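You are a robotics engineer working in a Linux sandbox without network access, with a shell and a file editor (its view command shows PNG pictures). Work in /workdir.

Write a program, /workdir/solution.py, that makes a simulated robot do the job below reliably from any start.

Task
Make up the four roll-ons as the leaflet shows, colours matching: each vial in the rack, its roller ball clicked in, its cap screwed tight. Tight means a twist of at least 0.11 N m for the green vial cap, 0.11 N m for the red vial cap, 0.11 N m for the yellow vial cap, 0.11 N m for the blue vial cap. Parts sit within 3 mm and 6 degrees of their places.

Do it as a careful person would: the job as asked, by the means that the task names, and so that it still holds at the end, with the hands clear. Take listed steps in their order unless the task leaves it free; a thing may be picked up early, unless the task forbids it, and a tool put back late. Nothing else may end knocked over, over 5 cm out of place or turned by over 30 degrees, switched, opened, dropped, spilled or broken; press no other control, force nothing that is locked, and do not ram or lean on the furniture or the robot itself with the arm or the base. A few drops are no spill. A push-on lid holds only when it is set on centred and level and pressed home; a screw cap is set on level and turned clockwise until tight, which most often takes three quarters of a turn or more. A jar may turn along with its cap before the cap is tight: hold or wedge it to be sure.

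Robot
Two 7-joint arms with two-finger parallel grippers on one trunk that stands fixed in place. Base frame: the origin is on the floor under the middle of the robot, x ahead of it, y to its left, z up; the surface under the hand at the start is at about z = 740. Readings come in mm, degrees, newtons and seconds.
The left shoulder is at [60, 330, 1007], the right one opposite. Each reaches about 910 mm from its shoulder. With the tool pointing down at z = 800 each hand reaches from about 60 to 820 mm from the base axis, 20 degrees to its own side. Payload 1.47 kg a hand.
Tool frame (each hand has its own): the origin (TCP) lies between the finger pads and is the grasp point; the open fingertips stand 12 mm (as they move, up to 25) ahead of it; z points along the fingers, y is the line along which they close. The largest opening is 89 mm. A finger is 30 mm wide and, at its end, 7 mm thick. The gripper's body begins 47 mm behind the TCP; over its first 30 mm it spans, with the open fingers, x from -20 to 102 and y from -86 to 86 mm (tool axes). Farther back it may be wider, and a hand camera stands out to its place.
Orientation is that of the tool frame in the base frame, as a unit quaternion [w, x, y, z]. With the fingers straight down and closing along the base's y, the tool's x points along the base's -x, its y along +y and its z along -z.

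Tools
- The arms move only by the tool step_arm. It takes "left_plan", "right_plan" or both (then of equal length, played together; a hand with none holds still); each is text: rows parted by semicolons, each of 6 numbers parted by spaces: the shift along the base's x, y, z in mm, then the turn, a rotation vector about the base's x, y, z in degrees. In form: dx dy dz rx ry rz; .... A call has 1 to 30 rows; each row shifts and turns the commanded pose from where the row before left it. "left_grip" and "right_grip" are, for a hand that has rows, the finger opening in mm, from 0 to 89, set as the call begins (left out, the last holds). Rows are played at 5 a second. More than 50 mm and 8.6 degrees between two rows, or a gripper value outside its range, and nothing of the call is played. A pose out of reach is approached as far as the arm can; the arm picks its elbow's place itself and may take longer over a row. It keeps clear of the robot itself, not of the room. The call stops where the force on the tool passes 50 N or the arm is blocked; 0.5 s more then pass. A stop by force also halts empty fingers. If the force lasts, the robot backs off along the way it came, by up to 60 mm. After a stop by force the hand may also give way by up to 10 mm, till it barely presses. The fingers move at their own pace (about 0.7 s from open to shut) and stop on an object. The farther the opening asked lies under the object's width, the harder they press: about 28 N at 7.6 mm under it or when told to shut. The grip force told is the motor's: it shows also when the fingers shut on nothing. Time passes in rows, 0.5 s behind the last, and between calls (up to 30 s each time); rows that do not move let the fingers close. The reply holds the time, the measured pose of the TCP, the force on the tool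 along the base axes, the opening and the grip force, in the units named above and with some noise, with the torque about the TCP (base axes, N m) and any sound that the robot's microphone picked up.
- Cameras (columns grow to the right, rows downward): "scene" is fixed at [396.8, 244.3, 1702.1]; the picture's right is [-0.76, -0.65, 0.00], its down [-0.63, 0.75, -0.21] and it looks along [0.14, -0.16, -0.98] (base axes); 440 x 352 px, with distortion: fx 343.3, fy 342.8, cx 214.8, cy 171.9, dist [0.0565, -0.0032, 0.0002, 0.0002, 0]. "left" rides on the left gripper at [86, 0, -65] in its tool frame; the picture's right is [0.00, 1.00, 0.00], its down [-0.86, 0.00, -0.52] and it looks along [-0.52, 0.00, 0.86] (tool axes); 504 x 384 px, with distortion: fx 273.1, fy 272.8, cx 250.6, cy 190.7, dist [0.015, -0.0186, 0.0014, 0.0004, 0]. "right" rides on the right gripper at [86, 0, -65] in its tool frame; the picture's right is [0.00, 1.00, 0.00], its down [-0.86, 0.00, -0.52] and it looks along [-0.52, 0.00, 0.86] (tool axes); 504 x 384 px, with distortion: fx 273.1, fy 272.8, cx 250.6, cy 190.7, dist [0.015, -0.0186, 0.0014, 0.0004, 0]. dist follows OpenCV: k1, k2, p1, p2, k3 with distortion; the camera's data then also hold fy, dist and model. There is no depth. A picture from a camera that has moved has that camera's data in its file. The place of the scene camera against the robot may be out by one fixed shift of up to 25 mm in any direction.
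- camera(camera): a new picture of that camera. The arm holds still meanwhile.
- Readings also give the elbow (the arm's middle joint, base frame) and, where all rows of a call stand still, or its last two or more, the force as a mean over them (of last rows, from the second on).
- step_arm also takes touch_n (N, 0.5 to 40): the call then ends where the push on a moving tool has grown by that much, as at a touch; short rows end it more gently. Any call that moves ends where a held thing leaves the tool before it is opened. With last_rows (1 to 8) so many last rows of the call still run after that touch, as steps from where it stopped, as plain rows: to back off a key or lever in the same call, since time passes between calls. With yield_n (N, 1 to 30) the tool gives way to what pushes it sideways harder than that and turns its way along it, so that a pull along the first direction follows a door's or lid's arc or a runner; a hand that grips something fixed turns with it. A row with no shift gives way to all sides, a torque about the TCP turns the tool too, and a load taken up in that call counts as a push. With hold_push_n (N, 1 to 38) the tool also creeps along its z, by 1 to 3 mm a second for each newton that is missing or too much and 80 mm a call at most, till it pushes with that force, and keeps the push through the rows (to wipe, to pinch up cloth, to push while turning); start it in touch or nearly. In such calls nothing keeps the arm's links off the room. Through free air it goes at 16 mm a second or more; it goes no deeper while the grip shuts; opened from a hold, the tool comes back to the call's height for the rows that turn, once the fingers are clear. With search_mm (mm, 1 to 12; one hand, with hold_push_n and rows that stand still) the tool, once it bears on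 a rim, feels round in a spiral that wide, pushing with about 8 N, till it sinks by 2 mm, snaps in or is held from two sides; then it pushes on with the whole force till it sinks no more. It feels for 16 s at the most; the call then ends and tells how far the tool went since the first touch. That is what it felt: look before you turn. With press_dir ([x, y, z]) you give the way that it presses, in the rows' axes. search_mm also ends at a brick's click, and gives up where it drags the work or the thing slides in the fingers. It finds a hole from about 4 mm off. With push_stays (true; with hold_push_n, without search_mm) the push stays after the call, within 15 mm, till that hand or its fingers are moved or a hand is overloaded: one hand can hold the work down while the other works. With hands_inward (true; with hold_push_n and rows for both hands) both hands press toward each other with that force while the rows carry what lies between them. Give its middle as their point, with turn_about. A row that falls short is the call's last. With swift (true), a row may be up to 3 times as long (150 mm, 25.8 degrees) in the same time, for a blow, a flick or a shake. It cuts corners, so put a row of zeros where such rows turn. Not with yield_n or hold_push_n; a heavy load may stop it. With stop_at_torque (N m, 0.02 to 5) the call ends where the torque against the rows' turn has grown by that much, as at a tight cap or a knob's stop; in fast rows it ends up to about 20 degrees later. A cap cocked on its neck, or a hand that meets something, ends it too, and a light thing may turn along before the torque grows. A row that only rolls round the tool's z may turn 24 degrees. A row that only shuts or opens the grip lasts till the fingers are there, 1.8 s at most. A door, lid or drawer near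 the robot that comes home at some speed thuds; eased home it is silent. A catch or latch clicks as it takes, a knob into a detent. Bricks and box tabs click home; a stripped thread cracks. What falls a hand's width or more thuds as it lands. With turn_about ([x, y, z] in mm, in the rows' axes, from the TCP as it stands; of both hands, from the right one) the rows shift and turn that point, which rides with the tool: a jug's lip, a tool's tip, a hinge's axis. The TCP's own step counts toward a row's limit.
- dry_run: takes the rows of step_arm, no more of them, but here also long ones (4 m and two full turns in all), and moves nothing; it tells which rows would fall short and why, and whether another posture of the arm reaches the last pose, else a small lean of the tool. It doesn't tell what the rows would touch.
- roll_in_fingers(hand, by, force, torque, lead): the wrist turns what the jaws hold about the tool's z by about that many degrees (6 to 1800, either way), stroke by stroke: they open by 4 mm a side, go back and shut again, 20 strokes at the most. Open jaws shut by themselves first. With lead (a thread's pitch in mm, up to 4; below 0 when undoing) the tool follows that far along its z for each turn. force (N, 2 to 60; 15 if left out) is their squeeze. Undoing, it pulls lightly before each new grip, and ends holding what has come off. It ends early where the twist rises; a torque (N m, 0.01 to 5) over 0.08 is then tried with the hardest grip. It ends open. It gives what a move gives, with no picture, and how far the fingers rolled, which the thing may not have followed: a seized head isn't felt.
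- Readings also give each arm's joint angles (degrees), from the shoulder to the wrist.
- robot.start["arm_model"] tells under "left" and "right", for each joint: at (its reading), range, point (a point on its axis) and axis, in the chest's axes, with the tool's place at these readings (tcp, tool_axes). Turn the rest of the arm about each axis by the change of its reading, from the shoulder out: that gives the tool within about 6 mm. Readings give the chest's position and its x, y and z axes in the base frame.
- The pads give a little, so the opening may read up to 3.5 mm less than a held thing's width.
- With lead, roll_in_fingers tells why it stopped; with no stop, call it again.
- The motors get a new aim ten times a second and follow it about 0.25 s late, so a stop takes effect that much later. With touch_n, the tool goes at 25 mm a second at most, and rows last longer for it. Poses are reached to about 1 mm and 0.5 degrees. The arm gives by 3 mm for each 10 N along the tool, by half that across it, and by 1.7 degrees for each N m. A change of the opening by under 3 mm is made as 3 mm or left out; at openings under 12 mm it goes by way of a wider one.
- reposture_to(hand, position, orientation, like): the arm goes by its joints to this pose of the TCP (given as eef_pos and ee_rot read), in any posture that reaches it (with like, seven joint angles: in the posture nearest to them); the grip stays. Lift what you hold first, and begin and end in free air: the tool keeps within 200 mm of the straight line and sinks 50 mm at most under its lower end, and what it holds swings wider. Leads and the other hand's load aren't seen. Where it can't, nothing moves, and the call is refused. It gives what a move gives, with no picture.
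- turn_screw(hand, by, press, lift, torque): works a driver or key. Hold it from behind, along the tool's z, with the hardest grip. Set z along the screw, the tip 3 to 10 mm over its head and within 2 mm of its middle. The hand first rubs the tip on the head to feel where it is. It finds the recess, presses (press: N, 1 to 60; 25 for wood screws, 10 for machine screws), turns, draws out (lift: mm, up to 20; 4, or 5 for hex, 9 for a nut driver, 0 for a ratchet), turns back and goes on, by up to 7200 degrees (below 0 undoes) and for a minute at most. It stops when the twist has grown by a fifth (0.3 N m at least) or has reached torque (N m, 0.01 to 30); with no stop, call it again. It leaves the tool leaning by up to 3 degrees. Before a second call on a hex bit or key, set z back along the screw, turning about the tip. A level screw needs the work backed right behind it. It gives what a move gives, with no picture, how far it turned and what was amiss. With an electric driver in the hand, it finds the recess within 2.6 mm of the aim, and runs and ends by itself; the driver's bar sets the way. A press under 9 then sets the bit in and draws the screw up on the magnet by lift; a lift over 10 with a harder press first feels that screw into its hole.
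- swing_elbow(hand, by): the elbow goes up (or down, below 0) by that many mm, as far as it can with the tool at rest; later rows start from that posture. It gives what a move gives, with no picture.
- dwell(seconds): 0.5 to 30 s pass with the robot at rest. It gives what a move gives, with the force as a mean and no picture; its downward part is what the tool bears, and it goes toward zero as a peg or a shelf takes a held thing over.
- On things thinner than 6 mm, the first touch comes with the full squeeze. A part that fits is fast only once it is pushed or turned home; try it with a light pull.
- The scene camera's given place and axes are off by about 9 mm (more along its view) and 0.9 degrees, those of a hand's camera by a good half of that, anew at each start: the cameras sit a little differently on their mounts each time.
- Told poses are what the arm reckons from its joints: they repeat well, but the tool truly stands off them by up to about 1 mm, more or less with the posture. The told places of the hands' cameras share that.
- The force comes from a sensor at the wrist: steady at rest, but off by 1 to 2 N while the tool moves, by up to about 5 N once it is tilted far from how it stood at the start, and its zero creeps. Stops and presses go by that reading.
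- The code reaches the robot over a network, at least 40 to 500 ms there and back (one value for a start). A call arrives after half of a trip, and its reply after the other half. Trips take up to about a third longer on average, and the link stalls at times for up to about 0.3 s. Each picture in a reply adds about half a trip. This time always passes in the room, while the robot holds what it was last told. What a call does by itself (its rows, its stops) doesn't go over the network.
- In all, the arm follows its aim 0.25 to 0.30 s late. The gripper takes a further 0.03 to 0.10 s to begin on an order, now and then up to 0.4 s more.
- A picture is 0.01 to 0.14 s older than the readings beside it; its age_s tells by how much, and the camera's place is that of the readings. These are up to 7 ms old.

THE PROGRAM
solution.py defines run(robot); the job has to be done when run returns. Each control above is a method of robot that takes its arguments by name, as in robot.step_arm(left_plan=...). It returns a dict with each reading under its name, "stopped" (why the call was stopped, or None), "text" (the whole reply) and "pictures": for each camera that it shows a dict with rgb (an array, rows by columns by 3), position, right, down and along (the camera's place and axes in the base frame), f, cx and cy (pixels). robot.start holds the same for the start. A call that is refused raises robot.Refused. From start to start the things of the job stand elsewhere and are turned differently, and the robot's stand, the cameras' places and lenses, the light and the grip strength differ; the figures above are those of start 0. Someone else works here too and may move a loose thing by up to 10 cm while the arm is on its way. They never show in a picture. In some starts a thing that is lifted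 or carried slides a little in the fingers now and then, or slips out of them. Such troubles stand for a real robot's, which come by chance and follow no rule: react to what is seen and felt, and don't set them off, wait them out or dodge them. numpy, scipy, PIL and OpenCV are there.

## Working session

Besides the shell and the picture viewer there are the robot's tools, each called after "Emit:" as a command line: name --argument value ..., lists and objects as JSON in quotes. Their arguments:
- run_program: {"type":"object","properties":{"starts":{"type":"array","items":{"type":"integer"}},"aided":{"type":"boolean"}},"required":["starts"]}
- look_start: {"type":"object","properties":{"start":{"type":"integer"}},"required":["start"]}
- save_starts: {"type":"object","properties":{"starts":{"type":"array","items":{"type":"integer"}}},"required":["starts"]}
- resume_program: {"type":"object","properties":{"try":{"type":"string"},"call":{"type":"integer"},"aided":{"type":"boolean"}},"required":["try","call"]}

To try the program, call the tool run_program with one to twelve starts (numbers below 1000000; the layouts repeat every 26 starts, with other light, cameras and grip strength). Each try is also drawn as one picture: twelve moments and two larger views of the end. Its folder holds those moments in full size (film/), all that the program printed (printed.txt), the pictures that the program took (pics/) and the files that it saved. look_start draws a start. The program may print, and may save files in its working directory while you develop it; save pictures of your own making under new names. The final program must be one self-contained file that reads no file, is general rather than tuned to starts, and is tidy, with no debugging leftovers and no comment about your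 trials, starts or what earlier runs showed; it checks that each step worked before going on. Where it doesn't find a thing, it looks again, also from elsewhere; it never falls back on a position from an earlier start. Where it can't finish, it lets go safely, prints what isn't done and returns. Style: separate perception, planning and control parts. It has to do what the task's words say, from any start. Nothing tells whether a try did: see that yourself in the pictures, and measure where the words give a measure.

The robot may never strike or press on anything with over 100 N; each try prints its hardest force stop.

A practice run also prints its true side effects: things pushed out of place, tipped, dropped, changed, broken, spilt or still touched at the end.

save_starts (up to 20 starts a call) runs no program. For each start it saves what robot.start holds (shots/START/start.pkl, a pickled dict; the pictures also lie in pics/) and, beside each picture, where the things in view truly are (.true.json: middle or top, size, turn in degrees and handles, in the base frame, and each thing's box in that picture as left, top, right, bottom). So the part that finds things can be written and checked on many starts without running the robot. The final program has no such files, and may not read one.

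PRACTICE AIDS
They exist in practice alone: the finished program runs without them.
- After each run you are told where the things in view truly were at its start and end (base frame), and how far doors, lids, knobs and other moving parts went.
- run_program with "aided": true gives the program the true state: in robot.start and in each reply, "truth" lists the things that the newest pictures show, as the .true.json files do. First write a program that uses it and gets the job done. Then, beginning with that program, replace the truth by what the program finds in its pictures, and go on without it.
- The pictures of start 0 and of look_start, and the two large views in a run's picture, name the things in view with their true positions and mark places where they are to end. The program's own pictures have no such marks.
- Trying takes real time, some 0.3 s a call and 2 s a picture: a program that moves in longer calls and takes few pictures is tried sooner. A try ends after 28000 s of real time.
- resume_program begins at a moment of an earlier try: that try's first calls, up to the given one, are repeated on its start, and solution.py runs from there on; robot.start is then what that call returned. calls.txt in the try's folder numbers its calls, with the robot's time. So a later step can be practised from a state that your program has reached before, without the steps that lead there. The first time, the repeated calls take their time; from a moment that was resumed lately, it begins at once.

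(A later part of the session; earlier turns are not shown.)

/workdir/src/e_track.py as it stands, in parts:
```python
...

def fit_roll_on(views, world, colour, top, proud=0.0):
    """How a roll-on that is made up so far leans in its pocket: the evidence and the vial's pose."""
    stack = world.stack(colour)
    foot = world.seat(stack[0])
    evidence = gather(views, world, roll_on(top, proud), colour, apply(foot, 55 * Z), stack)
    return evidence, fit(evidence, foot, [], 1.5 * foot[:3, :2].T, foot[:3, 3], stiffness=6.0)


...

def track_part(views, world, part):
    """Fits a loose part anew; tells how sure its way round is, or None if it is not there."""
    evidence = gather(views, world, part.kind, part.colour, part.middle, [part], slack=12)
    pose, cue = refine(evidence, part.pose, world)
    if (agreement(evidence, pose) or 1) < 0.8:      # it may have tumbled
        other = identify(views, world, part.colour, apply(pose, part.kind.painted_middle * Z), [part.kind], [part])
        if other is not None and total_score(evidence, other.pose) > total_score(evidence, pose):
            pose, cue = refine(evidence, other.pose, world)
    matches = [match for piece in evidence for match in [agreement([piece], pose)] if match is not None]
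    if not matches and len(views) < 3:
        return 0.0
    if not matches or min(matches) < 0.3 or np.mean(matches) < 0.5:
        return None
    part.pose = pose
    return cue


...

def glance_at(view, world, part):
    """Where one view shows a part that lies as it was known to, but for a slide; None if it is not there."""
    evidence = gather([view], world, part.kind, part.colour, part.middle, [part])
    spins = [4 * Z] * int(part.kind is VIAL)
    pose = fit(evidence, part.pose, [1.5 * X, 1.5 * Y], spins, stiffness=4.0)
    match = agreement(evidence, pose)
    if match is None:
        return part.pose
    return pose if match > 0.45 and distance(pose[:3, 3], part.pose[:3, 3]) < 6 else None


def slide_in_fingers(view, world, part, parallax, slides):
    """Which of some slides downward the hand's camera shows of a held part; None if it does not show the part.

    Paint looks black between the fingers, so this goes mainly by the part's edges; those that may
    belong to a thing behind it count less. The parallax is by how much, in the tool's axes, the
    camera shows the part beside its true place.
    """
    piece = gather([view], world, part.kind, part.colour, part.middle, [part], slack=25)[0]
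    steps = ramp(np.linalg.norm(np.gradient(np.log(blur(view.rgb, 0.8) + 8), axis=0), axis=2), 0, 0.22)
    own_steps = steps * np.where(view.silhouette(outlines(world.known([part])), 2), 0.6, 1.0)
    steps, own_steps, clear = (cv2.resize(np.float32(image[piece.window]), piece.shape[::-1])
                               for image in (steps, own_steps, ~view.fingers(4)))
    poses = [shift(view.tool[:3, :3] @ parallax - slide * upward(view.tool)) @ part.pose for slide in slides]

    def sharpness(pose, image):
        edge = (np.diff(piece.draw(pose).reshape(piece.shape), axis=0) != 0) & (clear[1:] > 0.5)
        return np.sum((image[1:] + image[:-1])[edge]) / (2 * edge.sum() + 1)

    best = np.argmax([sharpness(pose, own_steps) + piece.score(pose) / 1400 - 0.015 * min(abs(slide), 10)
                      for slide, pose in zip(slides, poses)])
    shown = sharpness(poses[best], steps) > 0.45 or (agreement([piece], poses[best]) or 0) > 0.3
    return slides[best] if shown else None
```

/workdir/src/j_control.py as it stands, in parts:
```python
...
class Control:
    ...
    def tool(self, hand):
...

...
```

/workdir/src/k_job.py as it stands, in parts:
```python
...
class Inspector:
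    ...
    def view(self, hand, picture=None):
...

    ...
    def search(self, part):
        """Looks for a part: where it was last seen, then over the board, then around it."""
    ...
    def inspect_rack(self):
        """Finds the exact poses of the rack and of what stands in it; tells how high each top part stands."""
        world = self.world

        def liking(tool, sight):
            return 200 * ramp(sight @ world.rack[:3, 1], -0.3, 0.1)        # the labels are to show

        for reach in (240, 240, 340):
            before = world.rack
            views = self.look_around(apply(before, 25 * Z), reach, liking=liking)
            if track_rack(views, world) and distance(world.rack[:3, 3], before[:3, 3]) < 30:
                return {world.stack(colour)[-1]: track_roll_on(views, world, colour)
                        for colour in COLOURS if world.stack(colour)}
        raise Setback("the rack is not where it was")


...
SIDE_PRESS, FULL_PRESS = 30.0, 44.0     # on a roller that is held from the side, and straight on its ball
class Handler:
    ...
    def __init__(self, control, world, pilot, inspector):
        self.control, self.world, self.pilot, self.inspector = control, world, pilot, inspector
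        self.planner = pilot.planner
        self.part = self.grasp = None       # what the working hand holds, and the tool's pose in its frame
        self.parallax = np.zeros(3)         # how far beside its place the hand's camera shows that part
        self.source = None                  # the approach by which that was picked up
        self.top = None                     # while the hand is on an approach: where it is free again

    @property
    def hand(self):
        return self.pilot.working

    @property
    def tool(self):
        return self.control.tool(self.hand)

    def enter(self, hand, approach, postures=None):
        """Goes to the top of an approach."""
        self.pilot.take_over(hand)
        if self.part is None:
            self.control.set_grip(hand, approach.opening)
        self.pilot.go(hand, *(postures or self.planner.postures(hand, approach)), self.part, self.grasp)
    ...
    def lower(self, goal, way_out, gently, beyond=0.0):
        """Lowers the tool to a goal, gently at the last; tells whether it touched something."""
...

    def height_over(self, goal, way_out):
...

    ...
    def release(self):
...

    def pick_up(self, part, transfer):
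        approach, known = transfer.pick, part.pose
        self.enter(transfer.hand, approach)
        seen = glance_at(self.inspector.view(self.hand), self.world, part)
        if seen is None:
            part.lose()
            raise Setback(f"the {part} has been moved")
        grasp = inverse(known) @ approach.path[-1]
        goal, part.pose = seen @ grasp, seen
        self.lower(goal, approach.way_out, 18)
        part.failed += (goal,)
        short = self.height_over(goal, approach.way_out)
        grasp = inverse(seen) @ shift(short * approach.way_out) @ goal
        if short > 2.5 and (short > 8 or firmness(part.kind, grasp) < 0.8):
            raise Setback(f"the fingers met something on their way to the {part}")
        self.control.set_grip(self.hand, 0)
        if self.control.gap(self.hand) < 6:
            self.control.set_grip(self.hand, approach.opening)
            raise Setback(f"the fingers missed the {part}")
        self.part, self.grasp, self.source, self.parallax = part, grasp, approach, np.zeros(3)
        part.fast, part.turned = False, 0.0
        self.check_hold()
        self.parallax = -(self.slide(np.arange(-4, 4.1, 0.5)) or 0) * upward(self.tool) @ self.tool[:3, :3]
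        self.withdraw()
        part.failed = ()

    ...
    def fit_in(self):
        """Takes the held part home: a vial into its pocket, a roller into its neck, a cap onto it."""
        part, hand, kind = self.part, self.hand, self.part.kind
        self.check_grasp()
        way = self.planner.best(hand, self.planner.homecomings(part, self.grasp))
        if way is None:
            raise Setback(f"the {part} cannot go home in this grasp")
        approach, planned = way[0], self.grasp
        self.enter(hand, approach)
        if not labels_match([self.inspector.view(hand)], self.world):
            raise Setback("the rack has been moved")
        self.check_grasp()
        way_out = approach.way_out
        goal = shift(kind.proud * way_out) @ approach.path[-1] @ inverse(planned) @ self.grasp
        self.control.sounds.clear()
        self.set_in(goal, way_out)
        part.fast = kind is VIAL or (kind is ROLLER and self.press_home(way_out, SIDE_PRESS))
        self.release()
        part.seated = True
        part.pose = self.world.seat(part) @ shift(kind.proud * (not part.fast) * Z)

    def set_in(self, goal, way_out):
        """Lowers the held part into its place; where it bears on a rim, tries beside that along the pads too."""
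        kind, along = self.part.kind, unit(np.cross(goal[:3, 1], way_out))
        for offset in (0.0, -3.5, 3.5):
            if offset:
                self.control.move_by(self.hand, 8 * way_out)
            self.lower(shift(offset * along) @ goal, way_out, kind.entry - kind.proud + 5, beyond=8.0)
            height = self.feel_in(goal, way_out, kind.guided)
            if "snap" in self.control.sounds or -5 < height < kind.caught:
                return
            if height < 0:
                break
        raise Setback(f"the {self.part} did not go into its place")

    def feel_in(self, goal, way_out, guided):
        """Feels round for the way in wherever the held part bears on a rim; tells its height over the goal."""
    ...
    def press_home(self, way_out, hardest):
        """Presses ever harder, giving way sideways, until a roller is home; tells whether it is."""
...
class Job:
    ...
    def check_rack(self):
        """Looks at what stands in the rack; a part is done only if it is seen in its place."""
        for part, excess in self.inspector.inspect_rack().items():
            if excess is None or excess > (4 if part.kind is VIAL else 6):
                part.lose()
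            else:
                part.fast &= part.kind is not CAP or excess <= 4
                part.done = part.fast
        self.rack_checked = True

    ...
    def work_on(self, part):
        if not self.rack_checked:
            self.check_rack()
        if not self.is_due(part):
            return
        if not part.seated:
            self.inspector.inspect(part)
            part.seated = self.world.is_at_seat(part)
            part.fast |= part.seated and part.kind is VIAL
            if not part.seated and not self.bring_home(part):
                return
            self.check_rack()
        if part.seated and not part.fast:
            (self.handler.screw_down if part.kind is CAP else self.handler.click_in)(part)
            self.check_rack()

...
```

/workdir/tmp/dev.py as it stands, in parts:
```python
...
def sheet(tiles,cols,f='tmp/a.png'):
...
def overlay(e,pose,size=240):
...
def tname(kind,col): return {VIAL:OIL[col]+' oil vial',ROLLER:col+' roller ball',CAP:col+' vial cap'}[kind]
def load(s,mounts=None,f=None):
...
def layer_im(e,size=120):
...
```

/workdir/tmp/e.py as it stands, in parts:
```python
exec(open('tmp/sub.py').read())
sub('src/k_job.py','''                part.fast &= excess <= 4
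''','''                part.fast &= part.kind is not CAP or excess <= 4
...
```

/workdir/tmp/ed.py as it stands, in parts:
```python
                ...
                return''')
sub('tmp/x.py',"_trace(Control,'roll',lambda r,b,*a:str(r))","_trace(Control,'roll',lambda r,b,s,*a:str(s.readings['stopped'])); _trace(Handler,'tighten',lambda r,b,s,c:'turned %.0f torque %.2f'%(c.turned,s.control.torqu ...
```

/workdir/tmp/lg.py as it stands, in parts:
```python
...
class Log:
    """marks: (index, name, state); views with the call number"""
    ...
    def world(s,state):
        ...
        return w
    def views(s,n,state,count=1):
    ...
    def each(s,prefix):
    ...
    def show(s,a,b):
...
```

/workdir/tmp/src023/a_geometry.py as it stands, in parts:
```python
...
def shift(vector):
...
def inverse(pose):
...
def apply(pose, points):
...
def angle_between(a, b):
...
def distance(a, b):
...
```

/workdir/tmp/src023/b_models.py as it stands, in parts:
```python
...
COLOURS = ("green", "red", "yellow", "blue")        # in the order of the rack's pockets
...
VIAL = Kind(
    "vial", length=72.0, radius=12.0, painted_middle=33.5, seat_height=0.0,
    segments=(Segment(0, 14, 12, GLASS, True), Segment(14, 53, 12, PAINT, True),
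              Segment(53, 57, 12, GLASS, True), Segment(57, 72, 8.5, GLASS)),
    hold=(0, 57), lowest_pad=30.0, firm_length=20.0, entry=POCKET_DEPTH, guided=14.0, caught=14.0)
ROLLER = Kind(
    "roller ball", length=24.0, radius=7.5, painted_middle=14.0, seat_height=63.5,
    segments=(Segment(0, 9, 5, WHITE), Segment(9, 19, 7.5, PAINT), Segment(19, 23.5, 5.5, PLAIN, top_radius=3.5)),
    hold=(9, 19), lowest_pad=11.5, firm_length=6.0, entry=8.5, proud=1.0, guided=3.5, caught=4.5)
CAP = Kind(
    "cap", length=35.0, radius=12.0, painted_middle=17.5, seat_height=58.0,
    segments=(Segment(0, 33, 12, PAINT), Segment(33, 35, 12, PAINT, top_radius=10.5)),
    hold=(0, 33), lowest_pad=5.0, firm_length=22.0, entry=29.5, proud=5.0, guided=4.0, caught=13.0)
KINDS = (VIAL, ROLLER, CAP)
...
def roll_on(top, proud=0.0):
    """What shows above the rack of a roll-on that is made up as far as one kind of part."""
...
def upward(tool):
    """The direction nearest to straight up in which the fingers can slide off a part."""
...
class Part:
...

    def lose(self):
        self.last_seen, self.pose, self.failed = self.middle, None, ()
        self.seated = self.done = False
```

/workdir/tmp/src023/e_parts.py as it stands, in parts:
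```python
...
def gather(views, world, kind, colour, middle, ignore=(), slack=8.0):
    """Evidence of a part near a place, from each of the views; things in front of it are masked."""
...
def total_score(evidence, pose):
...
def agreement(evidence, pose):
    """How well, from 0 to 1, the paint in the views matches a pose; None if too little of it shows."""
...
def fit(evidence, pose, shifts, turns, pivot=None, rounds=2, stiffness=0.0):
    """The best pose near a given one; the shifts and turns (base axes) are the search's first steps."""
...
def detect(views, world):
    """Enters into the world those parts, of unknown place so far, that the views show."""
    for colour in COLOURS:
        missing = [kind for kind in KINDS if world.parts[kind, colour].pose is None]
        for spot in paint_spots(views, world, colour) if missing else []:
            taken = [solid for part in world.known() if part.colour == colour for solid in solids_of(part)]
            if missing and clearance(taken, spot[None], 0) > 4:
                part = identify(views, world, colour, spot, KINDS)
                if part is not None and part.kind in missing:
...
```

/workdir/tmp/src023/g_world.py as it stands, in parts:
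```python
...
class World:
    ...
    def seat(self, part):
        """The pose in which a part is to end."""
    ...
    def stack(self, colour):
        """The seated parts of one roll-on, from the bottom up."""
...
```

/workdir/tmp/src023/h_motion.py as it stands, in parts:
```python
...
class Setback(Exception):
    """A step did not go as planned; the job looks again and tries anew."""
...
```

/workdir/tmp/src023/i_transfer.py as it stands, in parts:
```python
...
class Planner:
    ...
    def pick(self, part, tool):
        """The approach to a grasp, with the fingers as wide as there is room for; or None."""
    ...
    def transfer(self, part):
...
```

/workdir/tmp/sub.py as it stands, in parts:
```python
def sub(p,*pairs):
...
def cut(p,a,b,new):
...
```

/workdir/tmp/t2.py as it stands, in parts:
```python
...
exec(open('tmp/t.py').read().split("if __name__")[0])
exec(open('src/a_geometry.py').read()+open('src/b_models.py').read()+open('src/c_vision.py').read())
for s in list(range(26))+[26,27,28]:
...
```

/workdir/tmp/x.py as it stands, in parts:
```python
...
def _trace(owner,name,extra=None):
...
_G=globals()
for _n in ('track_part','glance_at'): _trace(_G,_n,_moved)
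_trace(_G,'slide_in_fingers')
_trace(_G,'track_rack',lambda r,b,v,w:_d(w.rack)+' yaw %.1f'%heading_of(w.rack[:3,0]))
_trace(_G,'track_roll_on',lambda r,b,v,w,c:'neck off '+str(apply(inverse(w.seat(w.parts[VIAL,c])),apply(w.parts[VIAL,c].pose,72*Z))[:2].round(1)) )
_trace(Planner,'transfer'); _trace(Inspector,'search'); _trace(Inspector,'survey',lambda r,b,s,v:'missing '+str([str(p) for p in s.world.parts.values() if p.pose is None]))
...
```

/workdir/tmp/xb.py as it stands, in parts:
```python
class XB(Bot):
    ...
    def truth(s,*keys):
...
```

```bash
cd /workdir && cat > tmp/q.py <<'E'
exec(open('/workdir/tmp/lg.py').read())
np.set_printoptions(precision=1,suppress=True,linewidth=220)
L=Log('024_start74'); L.show(616,640)
for n,name,k,r in L.calls[610:790]:
    if name=='camera' and (n<645 or n>720 and n%5==0):
        print(n,[(t['name'][:9],np.array(t['centre']).round(0).tolist(),round(t['tilt'])) for t in r.get('truth',[]) if 'blue' in t['name'] or 'mint' in t['name']])
E
python3 tmp/q.py
```

```text
616 camera right
617 repost r   [ 715.5 -370.1  916.7] F [ 0.  -0.3 -0.2] M [0.05, 0.01, -0.02] gap 24.0  
618 repost r   [607.6 -85.6 962.5] F [-0.1 -0.2  0.1] M [-0.06, 0.02, 0.08] gap 23.6  
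619 repost r   [607.7 -86.6 907.5] F [ 0.5 -0.3  0. ] M [-0.05, 0.01, 0.16] gap 23.6  
620 camera right
621 camera right
622 step_a r 4x[0.2 -0.1 -7.5 -0.0 0.0 0.0] {'touch_n': 7} [609.  -86.7 878.2] F [ 0.4 -0.5  0.3] M [-0.08, 0.01, 0.13] gap 23.6  
623 step_a r 2x[-0.5 0.5 -0.4 0.0 -0.1 0.0]  [608.5 -86.1 878. ] F [ 0.3 -0.4  0.2] M [-0.07, 0.01, 0.14] gap 23.6  
624 step_a r 25x[0.0 -0.0 -1.5 0.0 0.0 0.0] {'touch_n': 4} [608.4 -85.3 840.6] F [ 0.2 -0.3  2.1] M [0.0, 0.05, 0.14] gap 23.6  
625 step_a r 6x[-0.1 0.0 11.3 -0.0 0.0 -0.0]  [606.8 -85.6 907.6] F [ 0.5 -0.3 -0.6] M [-0.04, 0.01, 0.17] gap 23.6  
626 repost r   [ 519.1  -40.9 1202.8] F [ 0.2 -0.2 -0.5] M [-0.01, 0.06, 0.09] gap 23.6  
627 repost r   [432.   59.5 863.6] F [-0.1 -0.2 -0.6] M [0.04, 0.01, -0.01] gap 23.6  
628 step_a r 8x[0.0 0.0 -9.4 -0.0 0.0 -0.0] {'touch_n': 7} [431.7  60.3 789. ] F [ 0.1 -0.3 -0.3] M [0.05, 0.05, 0.0] gap 23.6  
629 step_a r 2x[0.3 -0.3 0.3 0.0 0.1 0.1]  [432.4  59.4 788.9] F [ 0.  -0.5 -0.7] M [0.08, 0.03, 0.0] gap 23.6  
630 step_a r 2x[-0.4 0.6 0.4 0.0 0.1 0.1]  [431.7  60.3 790.1] F [-0.1 -0.2 -0.7] M [0.04, 0.02, -0.01] gap 23.6  
631 step_a r 2x[0.3 -0.3 -0.8 0.0 -0.0 -0.5]  [431.7  60.3 789.8] F [-0.1 -0.4 -0.7] M [0.07, 0.01, -0.01] gap 23.6  
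632 step_a r 14x[0.0 0.0 -1.5 0.0 0.0 0.0] {'touch_n': 4} [432.7  60.7 772.2] F [-0.3 -0.6  0.6] M [0.07, -0.07, -0.01] gap 23.6 stopped in row 14 (right hand): the force on the tool changed by as much as was asked; the commanded pose now lies on the row's line, as far along as the tool got 
633 step_a r 1x[0.0 0.0 0.0 0.0 0.0 0.0] {'right_grip': 33.6} [431.8  60.4 772.4] F [-0.1 -0.3  0. ] M [0.06, -0.02, -0.01] gap 33.6  
634 step_a r 8x[-0.1 -0.1 11.5 0.0 0.0 0.0]  [431.7  59.  864.1] F [-0.1 -0.6 -0.2] M [0.1, -0.01, -0.02] gap 33.6  
635 step_a r 1x[0.0 0.0 0.0 0.0 0.0 0.0] {'right_grip': 89.0} [431.6  59.1 863.8] F [-0.1 -0.7 -0.1] M [0.11, -0.02, -0.02] gap 88.8  
636 repost r   [432.1  58.9 918.9] F [-0.3 -0.8 -0.3] M [0.12, -0.04, -0.02] gap 88.8  
637 repost r   [ 567.9 -143.4  936.9] F [-0.3 -0.8 -0.2] M [0.12, -0.04, -0.02] gap 88.8  
638 camera right
639 repost r   [ 487.  -167.   917.9] F [-0.2 -0.7  0.1] M [0.09, 0.0, 0.03] gap 88.8  
640 camera right
614 [('mint oil ', [607.0, -71.0, 796.0], 1), ('blue roll', [606.0, -71.0, 836.0], 1), ('blue vial', [714.0, -367.0, 752.0], 90)]
616 [('mint oil ', [607.0, -71.0, 796.0], 1), ('blue roll', [606.0, -71.0, 836.0], 1), ('blue vial', [716.0, -370.0, 846.0], 90)]
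620 [('mint oil ', [607.0, -71.0, 796.0], 1), ('blue roll', [606.0, -71.0, 836.0], 1), ('blue vial', [606.0, -73.0, 908.0], 3)]
621 [('mint oil ', [607.0, -71.0, 796.0], 1), ('blue roll', [606.0, -71.0, 836.0], 1), ('blue vial', [606.0, -73.0, 908.0], 3)]
638 [('mint oil ', [475.0, 60.0, 758.0], 96), ('blue roll', [435.0, 60.0, 754.0], 96), ('blue vial', [431.0, 60.0, 753.0], 96)]
640 [('mint oil ', [475.0, 60.0, 758.0], 96), ('blue roll', [435.0, 60.0, 754.0], 96), ('blue vial', [431.0, 60.0, 753.0], 96)]
642 [('mint oil ', [475.0, 60.0, 758.0], 96), ('blue roll', [435.0, 60.0, 754.0], 96), ('blue vial', [431.0, 60.0, 753.0], 96)]
644 [('mint oil ', [475.0, 60.0, 758.0], 96), ('blue roll', [435.0, 60.0, 754.0], 96), ('blue vial', [431.0, 60.0, 753.0], 96)]
725 [('mint oil ', [475.0, 60.0, 758.0], 96), ('blue roll', [435.0, 60.0, 754.0], 96), ('blue vial', [431.0, 60.0, 753.0], 96)]
730 [('mint oil ', [475.0, 60.0, 758.0], 96), ('blue roll', [435.0, 60.0, 754.0], 96), ('blue vial', [431.0, 60.0, 753.0], 96)]
760 [('mint oil ', [347.0, 179.0, 752.0], 90), ('blue roll', [308.0, 180.0, 752.0], 90), ('blue vial', [303.0, 180.0, 752.0], 90)]
```

```bash
cd /workdir && cat > tmp/q.py <<'E'
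exec(open('/workdir/tmp/lg.py').read())
np.set_printoptions(precision=2,suppress=True,linewidth=220)
L=Log('024_start74'); ims=[]
for n,name,state,w,p in L.each('slide_in_fingers'):
    if n in (614,616,621):
        v=L.views(n,state,1)[0]; t=v.truth[tname(p.kind,p.colour)]
        d=np.array(t['centre'])-p.middle
        print(n,'true-believed',d,'tool axes',d@v.tool[:3,:3],'true in tool',apply(inverse(v.tool),t['centre']),'up',upward(v.tool)@v.tool[:3,:3])
        e=gather([v],w,p.kind,p.colour,p.middle,[p],slack=25)[0]; ims.append(overlay(e,p.pose,420))
        ims.append(cv2.resize(np.uint8(np.clip(v.rgb[e.window]*2,0,255)),(420,420),interpolation=cv2.INTER_CUBIC))
sheet(ims,2) if 0 else None
import inspect; print(open('tmp/dev.py').read())
pickle.dump(ims,open('tmp/ims.pkl','wb'))
E
python3 tmp/q.py
```

```text
614 true-believed [ 1.9  -2.62  0.  ] tool axes [3.23 0.22 0.  ] true in tool [ 0.72  0.22 14.7 ] up [ 0. -0. -1.]
616 true-believed [ 2.14 -2.15 -0.5 ] tool axes [ 3.02 -0.3   0.5 ] true in tool [ 0.51 -0.32 15.2 ] up [ 0. -0. -1.]
621 true-believed [ 0.22 -2.96  3.22] tool axes [ 3.19 -0.08 -3.  ] true in tool [ 0.67 -0.05 13.7 ] up [ 1.   -0.   -0.01]
import sys,pickle,json,glob,time,os
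os.chdir('/workdir')
exec(''.join(open(f).read() for f in sorted(glob.glob('src/*.py'))))
np.set_printoptions(precision=1,suppress=True,linewidth=200)
def mkview(p,h,last,mounts,gains=1.0):
    R=frame(p['along'],p['down'])[:3,:3]@CAMERA_MOUNT[:3,:3].T
    return View(p,h,pose_of(R,last[h+'_eef_pos']),last[h+'_finger_gap'],mounts,gains)
def truth_of(s):
    t={}
    for c in ['scene','left','right']:
        for th in json.load(open(f'shots/{s}/pics/000_{c}.true.json'))['things']: t[th['name']]=th
    return t
def sheet(tiles,cols,f='tmp/a.png'):
    while len(tiles)%cols: tiles.append(tiles[0]*0)
    cv2.imwrite(f,np.vstack([np.hstack(tiles[i:i+cols]) for i in range(0,len(tiles),cols)])[...,::-1])
def overlay(e,pose,size=240):
    h,w=np.array(e.shape)//e.zoom
    S=size/max(h,w)
    im=cv2.resize(np.uint8(255*(e.view.rgb[e.low[1]:e.low[1]+h,e.low[0]:e.low[0]+w]/255)**.7),None,fx=S,fy=S,interpolation=cv2.INTER_CUBIC)[:size,:size]
    if pose is not None:
        c=cv2.resize(e.draw(pose).reshape(e.shape),im.shape[1::-1],interpolation=cv2.INTER_NEAREST)
        ed=(c!=np.roll(c,1,0))|(c!=np.roll(c,1,1)); im[ed]=im[ed]*.4+np.array([0,150,150])
    return cv2.copyMakeBorder(im,0,size-im.shape[0],0,size-im.shape[1],0)
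def desc(P): return None if P is None else '(%.1f %.1f %.1f) y%.1f t%.1f'%(*P[:3,3],heading_of(P[:3,0]),angle_between(P[:3,2],Z))
OIL=dict(zip(COLOURS,['rosemary','hibiscus','argan','mint']))
def tname(kind,col): return {VIAL:OIL[col]+' oil vial',ROLLER:col+' roller ball',CAP:col+' vial cap'}[kind]
def load(s,mounts=None,f=None):
    st,log=pickle.load(open(f or f'data/{s}.pkl','rb'))
    mounts=mounts or {h:CAMERA_MOUNT for h in HANDS}
    views=[mkview(st['pictures'][h],h,st,mounts) for h in HANDS]; last=st; mark=None
    for v in views: v.mark='start'
    T={t['name']:t for t in st.get('truth',[])}
    for n,k,r in log:
        if n=='mark': mark=k['part']
        elif n=='camera':
            h=k['camera']; v=mkview(r['pictures'][h],h,last,mounts); v.mark=mark; v.truth=r.get('truth'); views.append(v)
            T.update({t['name']:t for t in r.get('truth',[])})
        elif 'refused' not in r: last=r
    return st,views,mounts,T
def draw_borders(v,things,S=1.0,crop=None):
    im=cv2.resize(np.uint8(255*(v.rgb/255)**.7),None,fx=S,fy=S,interpolation=cv2.INTER_CUBIC)
    for pose,borders in things:
        for b in borders:
            for p in (v.project(apply(pose,b.points))+.5)*S-.5: cv2.circle(im,np.int32(p*16),12,(0,255,255),-1,cv2.LINE_AA,4)
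    return im
def loadcal(s):
    mounts,rack,board,leaf=pickle.load(open('tmp/cal.pkl','rb'))[s]
    st,views,mounts,T=load(s,mounts); w=World(); w.rack,w.board,w.leaflet=rack,board,leaf
    return st,views,w,T
def crop(v,p,mm=24,size=96):
    c=v.project(p); k=size/(2*mm*v.scale_at(p))
    M=np.array([[k,0,size/2-k*c[0]],[0,k,size/2-k*c[1]]])
    return np.uint8(255*(np.clip(cv2.warpAffine(v.rgb,M,(size,size),flags=cv2.INTER_CUBIC),0,255)/255)**.7)

def true_pose(kind,t):
    assert t['tilt']<3
    return shift(np.array(t['centre'])-kind.length/2*Z)@turn(t['yaw']*Z)
def layer_im(e,size=120):
    L=e.layers.reshape(4,*e.shape); im=np.stack([L[PAINT]>0,(L[GLASS]>0)|(L[WHITE]>0),L[PAINT]==0],-1)*np.uint8(200)
    S=size/max(e.shape); im=cv2.resize(im,None,fx=S,fy=S,interpolation=cv2.INTER_AREA)[:size,:size]
    return cv2.copyMakeBorder(im,0,size-im.shape[0],0,size-im.shape[1],0)
def aligned(v,kind,pose,size=48):
    a,b=v.project(apply(pose,[(0,0,0),(0,0,kind.length)])); c=(a+b)/2; u=unit(b-a); k=size/(1.35*kind.length*v.scale_at(pose[:3,3]))
    R=k*np.array([[-u[1],u[0]],[-u[0],-u[1]]]); M=np.c_[R,size/2-R@c]
    im=np.clip(cv2.warpAffine(v.rgb,M,(size,size),flags=cv2.INTER_CUBIC),0,255); return np.uint8(255*(im/255)**.65)
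def loaddet(s):
    st,views,w,T=loadcal(s); D=pickle.load(open(f'tmp/det{s%2}.pkl','rb'))[s]
    for p in w.parts.values(): p.pose=D[str(p)]
    return st,views,w,T
```

```bash
cd /workdir && cat > tmp/q.py <<'E'
exec(open('/workdir/tmp/lg.py').read())
L=Log('024_start74'); ims=[]
for n,name,state,w,p in L.each('glance_at'):
    if n==607:
        v=L.views(n,state,1)[0]; e=gather([v],w,p.kind,p.colour,p.middle,[p],slack=25)[0]; ims+=[overlay(e,p.pose,380),layer_im(e,380)]
        t=v.truth[tname(p.kind,p.colour)]; print(np.array(t['centre'])-p.middle)
for n,name,state,w,p in L.each('slide_in_fingers'):
    if n in (614,616,621):
        v=L.views(n,state,1)[0]
        e=gather([v],w,p.kind,p.colour,p.middle,[p],slack=25)[0]; ims+=[overlay(e,p.pose,380),layer_im(e,380)]
sheet(ims,4)
E
python3 tmp/q.py
```

```text
[0.2 0.  0. ]
```

View /workdir/tmp/a.png

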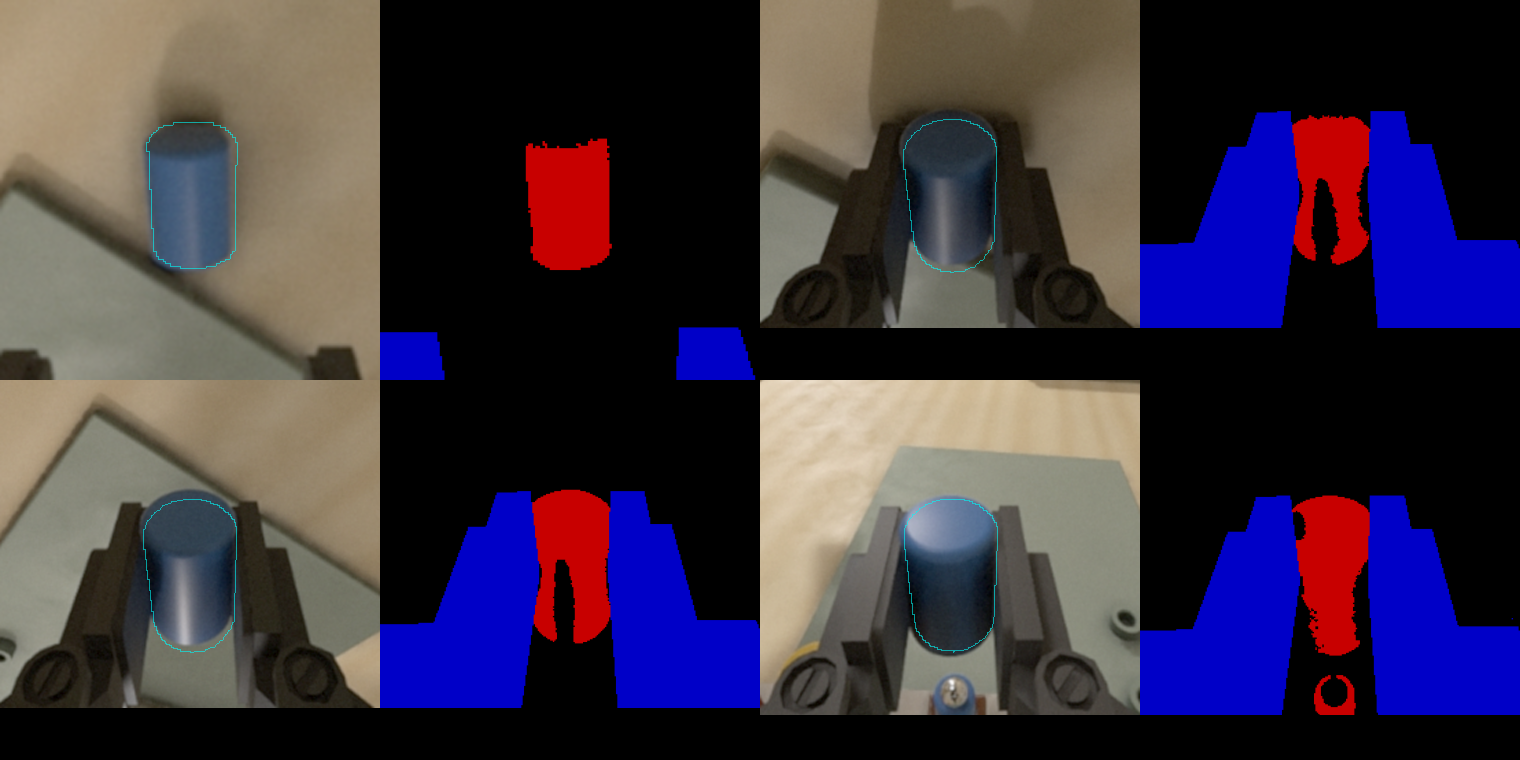

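```bash
cd /workdir && cat > tmp/gl.py <<'E'
exec(open('/workdir/tmp/lg.py').read())
runs=sorted(r for a in sys.argv[2:] for r in glob.glob('runs/'+a) if glob.glob(r+'/log.pkl'))
out=[]
for run in runs[int(sys.argv[1])::2]:
    L=Log(run[5:])
    for n,name,state,w,p in L.each('glance_at'):
        v=L.views(n,state,1)[0]; t=v.truth.get(tname(p.kind,p.colour))
        if t is None: continue
        e=gather([v],w,p.kind,p.colour,p.middle,[p])
        pose=fit(e,p.pose,[1.5*X,1.5*Y],[4*Z]*int(p.kind is VIAL),stiffness=4.0)
        mid=apply(pose,p.kind.length/2*Z)
        out.append((run[5:],n,str(p),np.array(t['centre'])-p.middle,np.array(t['centre'])-mid,agreement(e,p.pose),agreement(e,pose),v.tool))
pickle.dump(out,open(f'tmp/gl{sys.argv[1]}.pkl','wb'))
E
cat two.sh; (python3 tmp/gl.py 0 '023*' '024*' & python3 tmp/gl.py 1 '023*' '024*'; wait); cat > tmp/q.py <<'E'
import pickle,numpy as np
np.set_printoptions(precision=1,suppress=True,linewidth=200)
R=pickle.load(open('tmp/gl0.pkl','rb'))+pickle.load(open('tmp/gl1.pkl','rb'))
for k in ('vial','roller','cap'):
    S=[r for r in R if k in r[2] and np.linalg.norm(r[3])<8]
    a=np.array([np.linalg.norm(r[3][:2]) for r in S]); b=np.array([np.linalg.norm(r[4][:2]) for r in S])
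    print(k,len(S),'before',np.percentile(a,[50,90,99,100]),'after',np.percentile(b,[50,90,99,100]))
for r in R:
    if np.linalg.norm(r[3]-r[4])>1.8 or np.linalg.norm(r[3][:2])>2.5: print(r[0],r[1],r[2],r[3],r[4],'ag %.2f %.2f'%(r[5] or -1,r[6] or -1))
E
python3 tmp/q.py
```

```text
export OMP_NUM_THREADS=1 OPENBLAS_NUM_THREADS=1; cd /workdir; python3 $1 0 > tmp/o0 2>&1 & python3 $1 1 > tmp/o1 2>&1; wait; cat tmp/o0 tmp/o1
vial 109 before [0.7 1.7 2.2 4.4] after [0.8 1.8 2.5 8.9]
roller 134 before [0.9 1.6 2.2 2.4] after [0.9 1.7 2.1 2.6]
cap 104 before [0.7 1.3 1.8 2.2] after [0.9 1.6 2.4 3.1]
023_start52 389 green cap [0.7 0.6 0. ] [-1.1  0.4  0. ] ag 0.88 0.97
023_start57 50 green vial [ 0.  -0.1 -0. ] [-0.2  1.7 -0. ] ag 0.82 0.91
023_start57 206 green roller ball [ 0.1  0.3 -0.5] [ 0.2  2.1 -0.5] ag 0.77 0.89
023_start57 503 red cap [ 0.8 -0.5 -0.7] [-1.2 -1.1 -0.7] ag 0.87 0.91
023_start61 80 red vial [ 0.7 -0.6  0. ] [-1.6  0.1  0. ] ag 0.88 0.97
023_start61 186 blue vial [-4.2 -1.2 -1.6] [-8.8 -1.4 -1.6] ag 0.57 0.67
023_start61 214 red vial [ 0.5 -0.   0. ] [ 0.4 -2.4  0. ] ag 0.86 0.98
024_start70 229 red roller ball [-0.5 -0.5 -0.5] [-0.7 -2.5 -0.5] ag 0.70 0.84
024_start74 607 blue cap [0.2 0.  0. ] [ 1.4 -2.7  0. ] ag 0.80 0.85
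024_start73 521 blue cap [-0.5  0.8  0. ] [ 1.3 -0.2  0. ] ag 0.82 0.84
```

```bash
cd /workdir && cat > tmp/tp.py <<'E'
exec(open('/workdir/tmp/lg.py').read())
runs=sorted(r for a in sys.argv[2:] for r in glob.glob('runs/'+a) if glob.glob(r+'/log.pkl'))
out=[]; rng=np.random.default_rng(0)
for run in runs[int(sys.argv[1])::2]:
    L=Log(run[5:])
    for n,name,state,w,p in L.each('track_roll_on'):
        col=name.split()[1]
        if rng.random()>.3 and not (run.endswith('74') and n>790 and col=='blue' and n<900): continue
        vs=L.views(n,state,2); top=w.stack(col)[-1]
        sc=[total_score(*fit_roll_on(vs,w,col,k,k.proud)) for k in KINDS]
        out.append((run[5:],n,col,KINDS.index(top.kind),sc))
pickle.dump(out,open(f'tmp/tp{sys.argv[1]}.pkl','wb'))
E
export OMP_NUM_THREADS=1 OPENBLAS_NUM_THREADS=1; time (python3 tmp/tp.py 0 '024*' & python3 tmp/tp.py 1 '024*'; wait); cat > tmp/q.py <<'E'
import pickle,numpy as np
np.set_printoptions(precision=0,suppress=True,linewidth=200)
R=pickle.load(open('tmp/tp0.pkl','rb'))+pickle.load(open('tmp/tp1.pkl','rb'))
odd=lambda r:r[0].endswith('74') and r[1]>630 and r[2]=='blue'
for k in range(3):
    S=np.array([r[4] for r in R if r[3]==k and not odd(r)])
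    print('top',k,len(S),'roller-vial',np.percentile(S[:,1]-S[:,0],[0,2,50,98,100]),'cap-vial',np.percentile(S[:,2]-S[:,0],[0,2,50,98,100]),'cap-roller',np.percentile(S[:,2]-S[:,1],[0,2,50,98,100]))
for r in R:
    if odd(r): print(r[1],r[3],np.array(r[4]))
E
python3 tmp/q.py
```

```text
top 0 63 roller-vial [-498. -480. -331. -219. -153.] cap-vial [-2459. -2429. -2248. -1710.  -985.] cap-roller [-2099. -2060. -1884. -1483.  -766.]
top 1 70 roller-vial [284. 304. 421. 492. 502.] cap-vial [-1637. -1617. -1350. -1029. -1025.] cap-roller [-2038. -1973. -1749. -1461. -1446.]
top 2 70 roller-vial [-86. -32. 542. 607. 609.] cap-vial [1421. 1472. 2155. 2571. 2670.] cap-roller [ 927. 1236. 1625. 2005. 2082.]
640 1 [-458. -495. -309.]
721 0 [-415. -440. -217.]
795 0 [-150.  468. 2325.]
810 0 [  48.  654. 2546.]
896 0 [ 158.  750. 2582.]
983 0 [ 168.  755. 2560.]
real	0m15.027s
user	0m28.822s
sys	0m0.627s
```

```bash
cd /workdir && python3 - <<'E'
exec(open('tmp/sub.py').read())
cut('src/e_track.py','def fit_roll_on(','def track_part(','''def fit_roll_on(views, world, colour, top, proud):
    """How a roll-on that is made up so far leans in its pocket: the evidence and the vial's pose."""
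    foot = world.seat(world.parts[VIAL, colour])
    evidence = gather(views, world, roll_on(top, proud), colour, apply(foot, 55 * Z), world.stack(colour))
    return evidence, fit(evidence, foot, [], 1.5 * foot[:3, :2].T, foot[:3, 3], stiffness=6.0)


def track_roll_on(views, world, colour):
    """Fits the parts of a roll-on anew: some may have gone, and missing ones may turn up in it."""
    known = world.stack(colour)
    parts = [world.parts[kind, colour] for kind in KINDS]
    if len(known) < len(parts) and parts[len(known)].pose is not None:
        parts = known
    if not parts:
        return
    fits = [fit_roll_on(views, world, colour, part.kind, part.proud) for part in parts]
    top = np.argmax([total_score(*found) + 100 * (part in known[-1:]) for part, found in zip(parts, fits)])
    evidence, pose = fits[top]
    match = agreement(evidence, pose)
    shown = bool(known) if match is None else match > 0.4
    count = top + 1 if shown and angle_between(pose[:3, 2], world.rack[:3, 2]) < 8 else 0
    for part in known[count:]:
        part.lose()
    for part in parts[:count]:
        part.seated, part.pose = True, pose @ shift((part.kind.seat_height + part.proud) * Z)


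def excess_height(views, world, top):
    """By how much the top part of a roll-on stands higher than it is thought to."""
    if top.kind is VIAL:
        evidence, pose = fit_roll_on(views, world, top.colour, VIAL, 0.0)
        return (fit(evidence, pose, [3 * pose[:3, 2]], 1.5 * pose[:3, :2].T)[:3, 3] - pose[:3, 3]) @ pose[:3, 2]
    return max(np.arange(-3.0, 10.0, 1.5),
               key=lambda height: total_score(*fit_roll_on(views, world, top.colour, top.kind, top.proud + height)))


''')
cut('src/e_track.py','def glance_at(','def slide_in_fingers(','''def is_still_there(view, world, part):
    """Whether one view shows a part where it is thought to be, as far as it shows it at all."""
    evidence = gather([view], world, part.kind, part.colour, part.middle, [part])
    pose = fit(evidence, part.pose, [1.5 * X, 1.5 * Y], [4 * Z] * int(part.kind is VIAL), stiffness=4.0)
    match = agreement(evidence, pose)
    return match is None or (match > 0.45 and distance(pose[:3, 3], part.pose[:3, 3]) < 5)


''')
sub('src/b_models.py','''    def lose(self):''','''    @property
    def proud(self):
        """How far above home it stands while it is seated."""
        return 0.0 if self.fast else self.kind.proud

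    def lose(self):''')
sub('src/k_job.py','''                return {world.stack(colour)[-1]: track_roll_on(views, world, colour)
                        for colour in COLOURS if world.stack(colour)}
''','''                for colour in COLOURS:
                    track_roll_on(views, world, colour)
                return {stack[-1]: excess_height(views, world, stack[-1]) for stack in map(world.stack, COLOURS) if stack}
''')
cut('src/k_job.py','    def pick_up(self','        if short > 2.5 and','''    def pick_up(self, part, transfer):
        approach, goal = transfer.pick, transfer.pick.path[-1]
        self.enter(transfer.hand, approach)
        if not is_still_there(self.inspector.view(self.hand), self.world, part):
            part.lose()
            raise Setback(f"the {part} has been moved")
        self.lower(goal, approach.way_out, 18)
        part.failed += (goal,)
        short = self.height_over(goal, approach.way_out)
        grasp = inverse(part.pose) @ shift(short * approach.way_out) @ goal
''')
sub('src/k_job.py','''        part.fast = kind is VIAL or (kind is ROLLER and self.press_home(way_out, SIDE_PRESS))
        self.release()
        part.seated = True
        part.pose = self.world.seat(part) @ shift(kind.proud * (not part.fast) * Z)
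''','''        part.fast = kind is ROLLER and self.press_home(way_out, SIDE_PRESS)
        self.release()
        part.seated, part.pose = True, self.world.seat(part) @ shift(part.proud * Z)
''','''            self.lower(shift(offset * along) @ goal, way_out, kind.entry - kind.proud + 5, beyond=8.0)
            height = self.feel_in(goal, way_out, kind.guided)
            if "snap" in self.control.sounds or -5 < height < kind.caught:
                return
            if height < 0:
                break
''','''            if not self.lower(shift(offset * along) @ goal, way_out, kind.entry - kind.proud + 5, beyond=15.0):
                break
            if self.feel_in(goal, way_out, kind.guided) < kind.caught or "snap" in self.control.sounds:
                return
''')
cut('src/k_job.py','''        for part, excess in self.inspector.inspect_rack().items():''','        self.rack_checked = True','''        for top, excess in self.inspector.inspect_rack().items():
            if excess > (4 if top.kind is VIAL else 6):
                top.lose()
            elif excess > 4 and top.kind is CAP:
                top.fast = False
        for part in self.world.parts.values():
            part.done = part.seated and not part.proud
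''')
sub('src/k_job.py','''            part.fast |= part.seated and part.kind is VIAL
''','','''        if part.seated and not part.fast:''','''        if part.seated and part.proud:''')
sub('tmp/x.py',"for _n in ('track_part','glance_at'): _trace(_G,_n,_moved)","_trace(_G,'track_part',_moved); _trace(_G,'is_still_there'); _trace(_G,'excess_height',lambda r,b,v,w,p:'neck off '+str(apply(inverse(w.seat(w.parts[VIAL,p.colour])),apply(w.parts[VIAL,p.colour].pose,72*Z))[:2].round(1)))",
"_trace(_G,'track_roll_on',lambda r,b,v,w,c:'neck off '+str(apply(inverse(w.seat(w.parts[VIAL,c])),apply(w.parts[VIAL,c].pose,72*Z))[:2].round(1)) )","_trace(_G,'track_roll_on',lambda r,b,v,w,c:str(len(w.stack(c))))")
E
cat > tmp/tp.py <<'E'
exec(open('/workdir/tmp/lg.py').read())
runs=sorted(r for a in sys.argv[2:] for r in glob.glob('runs/'+a) if glob.glob(r+'/log.pkl'))
N=0; M=[]; rng=np.random.default_rng(0)
for run in runs[int(sys.argv[1])::2]:
    L=Log(run[5:])
    for n,name,state,w,p in L.each('track_roll_on'):
        col=name.split()[1]; vs=L.views(n,state,2); k=len(w.stack(col)); N+=1
        if k:
            top=w.stack(col)[-1]; M.append(agreement(*fit_roll_on(vs,w,col,top.kind,top.proud)) or -1)
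        if k<3: w.parts[KINDS[k],col].pose=None
        track_roll_on(vs,w,col)
        if len(w.stack(col))!=k: print(run[5:],n,col,k,'->',len(w.stack(col)),'%.2f'%M[-1])
        for c in COLOURS:
            if not w.stack(c) and rng.random()<.5:
                w.parts[VIAL,c].pose=None; track_roll_on(vs,w,c)
                if w.stack(c): print('EMPTY POCKET',run[5:],n,c,len(w.stack(c)))
print(N,np.sort(M)[:12].round(2).tolist())
E
export OMP_NUM_THREADS=1 OPENBLAS_NUM_THREADS=1; time (python3 tmp/tp.py 0 '024*' '023*' & python3 tmp/tp.py 1 '024*' '023*'; wait)
```

```text
762 [0.66, 0.66, 0.68, 0.69, 0.69, 0.69, 0.7, 0.71, 0.71, 0.71, 0.71, 0.71]
023_start61 158 blue 1 -> 0 0.35
EMPTY POCKET 023_start61 171 blue 1
024_start74 640 blue 2 -> 0 -1.00
024_start74 721 blue 1 -> 0 -1.00
024_start74 795 blue 1 -> 3 0.58
024_start74 810 blue 1 -> 3 0.64
024_start74 896 blue 1 -> 3 0.62
024_start74 983 blue 1 -> 3 0.63
024_start74 1070 blue 1 -> 3 0.63
788 [-1.0, -1.0, 0.35, 0.41, 0.44, 0.53, 0.55, 0.56, 0.57, 0.57, 0.58, 0.6]
real	2m30.261s
user	4m48.288s
sys	0m1.328s
```

```bash
cd /workdir && cat > tmp/q.py <<'E'
exec(open('/workdir/tmp/lg.py').read())
import re
for run in sorted(glob.glob('runs/024*')):
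    tr=open(run+'/trace.txt').read().splitlines(); last=0; L=None
    for l in tr:
        if l[:4].strip().isdigit(): last=int(l[:4])
        elif l.startswith('Setback') and 'nowhere' not in l:
            m=re.search(r'(green|red|yellow|blue) (vial|roller ball|cap)',l)
            if not m: print(run[9:],last,l); continue
            L=L or Log(run[5:]); nm=tname({k.name:k for k in KINDS}[m[2]],m[1])
            seq=[(n,t['centre']) for n,name,k,r in L.calls for t in r.get('truth',[]) if name=='camera' and t['name']==nm]
            b=[s for s in seq if s[0]<=last][-1:]; a=[s for s in seq if s[0]>last][:1]
            print(run[9:],last,l[9:70],b,a)
E
python3 tmp/q.py; python3 tmp/rf.py 024 2>&1 | tail -30 | cut -c1-200
```

```text
start64 216 the fingers missed the red roller ball. [(214, [666.0, 52.0, 755.0])] [(222, [650.0, -19.0, 755.0])]
start69 124 the yellow vial slipped out of the fingers. [(124, [545.0, 286.0, 784.0])] [(128, [574.0, 334.0, 760.0])]
start69 309 Setback: the robot refuses the ways that were planned.
start71 344 the blue roller ball does not sit in the fingers as it should [(344, [440.0, -75.0, 843.0])] [(355, [443.0, -73.0, 747.0])]
start71 448 the fingers missed the red cap. [(443, [568.0, -230.0, 760.0])] [(454, [656.0, -238.0, 760.0])]
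start72 82 the red vial does not sit in the fingers as it should. [(82, [551.0, 239.0, 851.0])] [(92, [418.0, 106.0, 776.0])]
start72 274 the fingers missed the red roller ball. [(272, [730.0, 255.0, 755.0])] [(280, [715.0, 322.0, 755.0])]
start72 355 the red roller ball is not where it was. [(355, [715.0, 322.0, 755.0])] [(357, [715.0, 322.0, 755.0])]
start73 442 the fingers missed the red cap. [(439, [518.0, -234.0, 752.0])] [(448, [485.0, -310.0, 752.0])]
start73 577 the red cap is not where it was. [(577, [485.0, -310.0, 752.0])] [(579, [485.0, -310.0, 752.0])]
start74 624 the blue cap did not go into its place. [(621, [606.0, -73.0, 908.0])] [(638, [431.0, 60.0, 753.0])]
start74 806 the blue roller ball is not where it was. [(806, [606.0, -73.0, 836.0])] [(808, [606.0, -73.0, 836.0])]
start75 237 the fingers missed the yellow roller ball. [(235, [741.0, -97.0, 755.0])] [(243, [673.0, -108.0, 755.0])]
start75 382 the yellow roller ball is not where it was. [(382, [673.0, -108.0, 755.0])] [(384, [673.0, -108.0, 755.0])]
Traceback (most recent call last):
  File "/workdir/tmp/rf.py", line 4, in <module>
    L=Log(run); last=L.st
  File "<string>", line 5, in __init__
IndexError: list index out of range
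```

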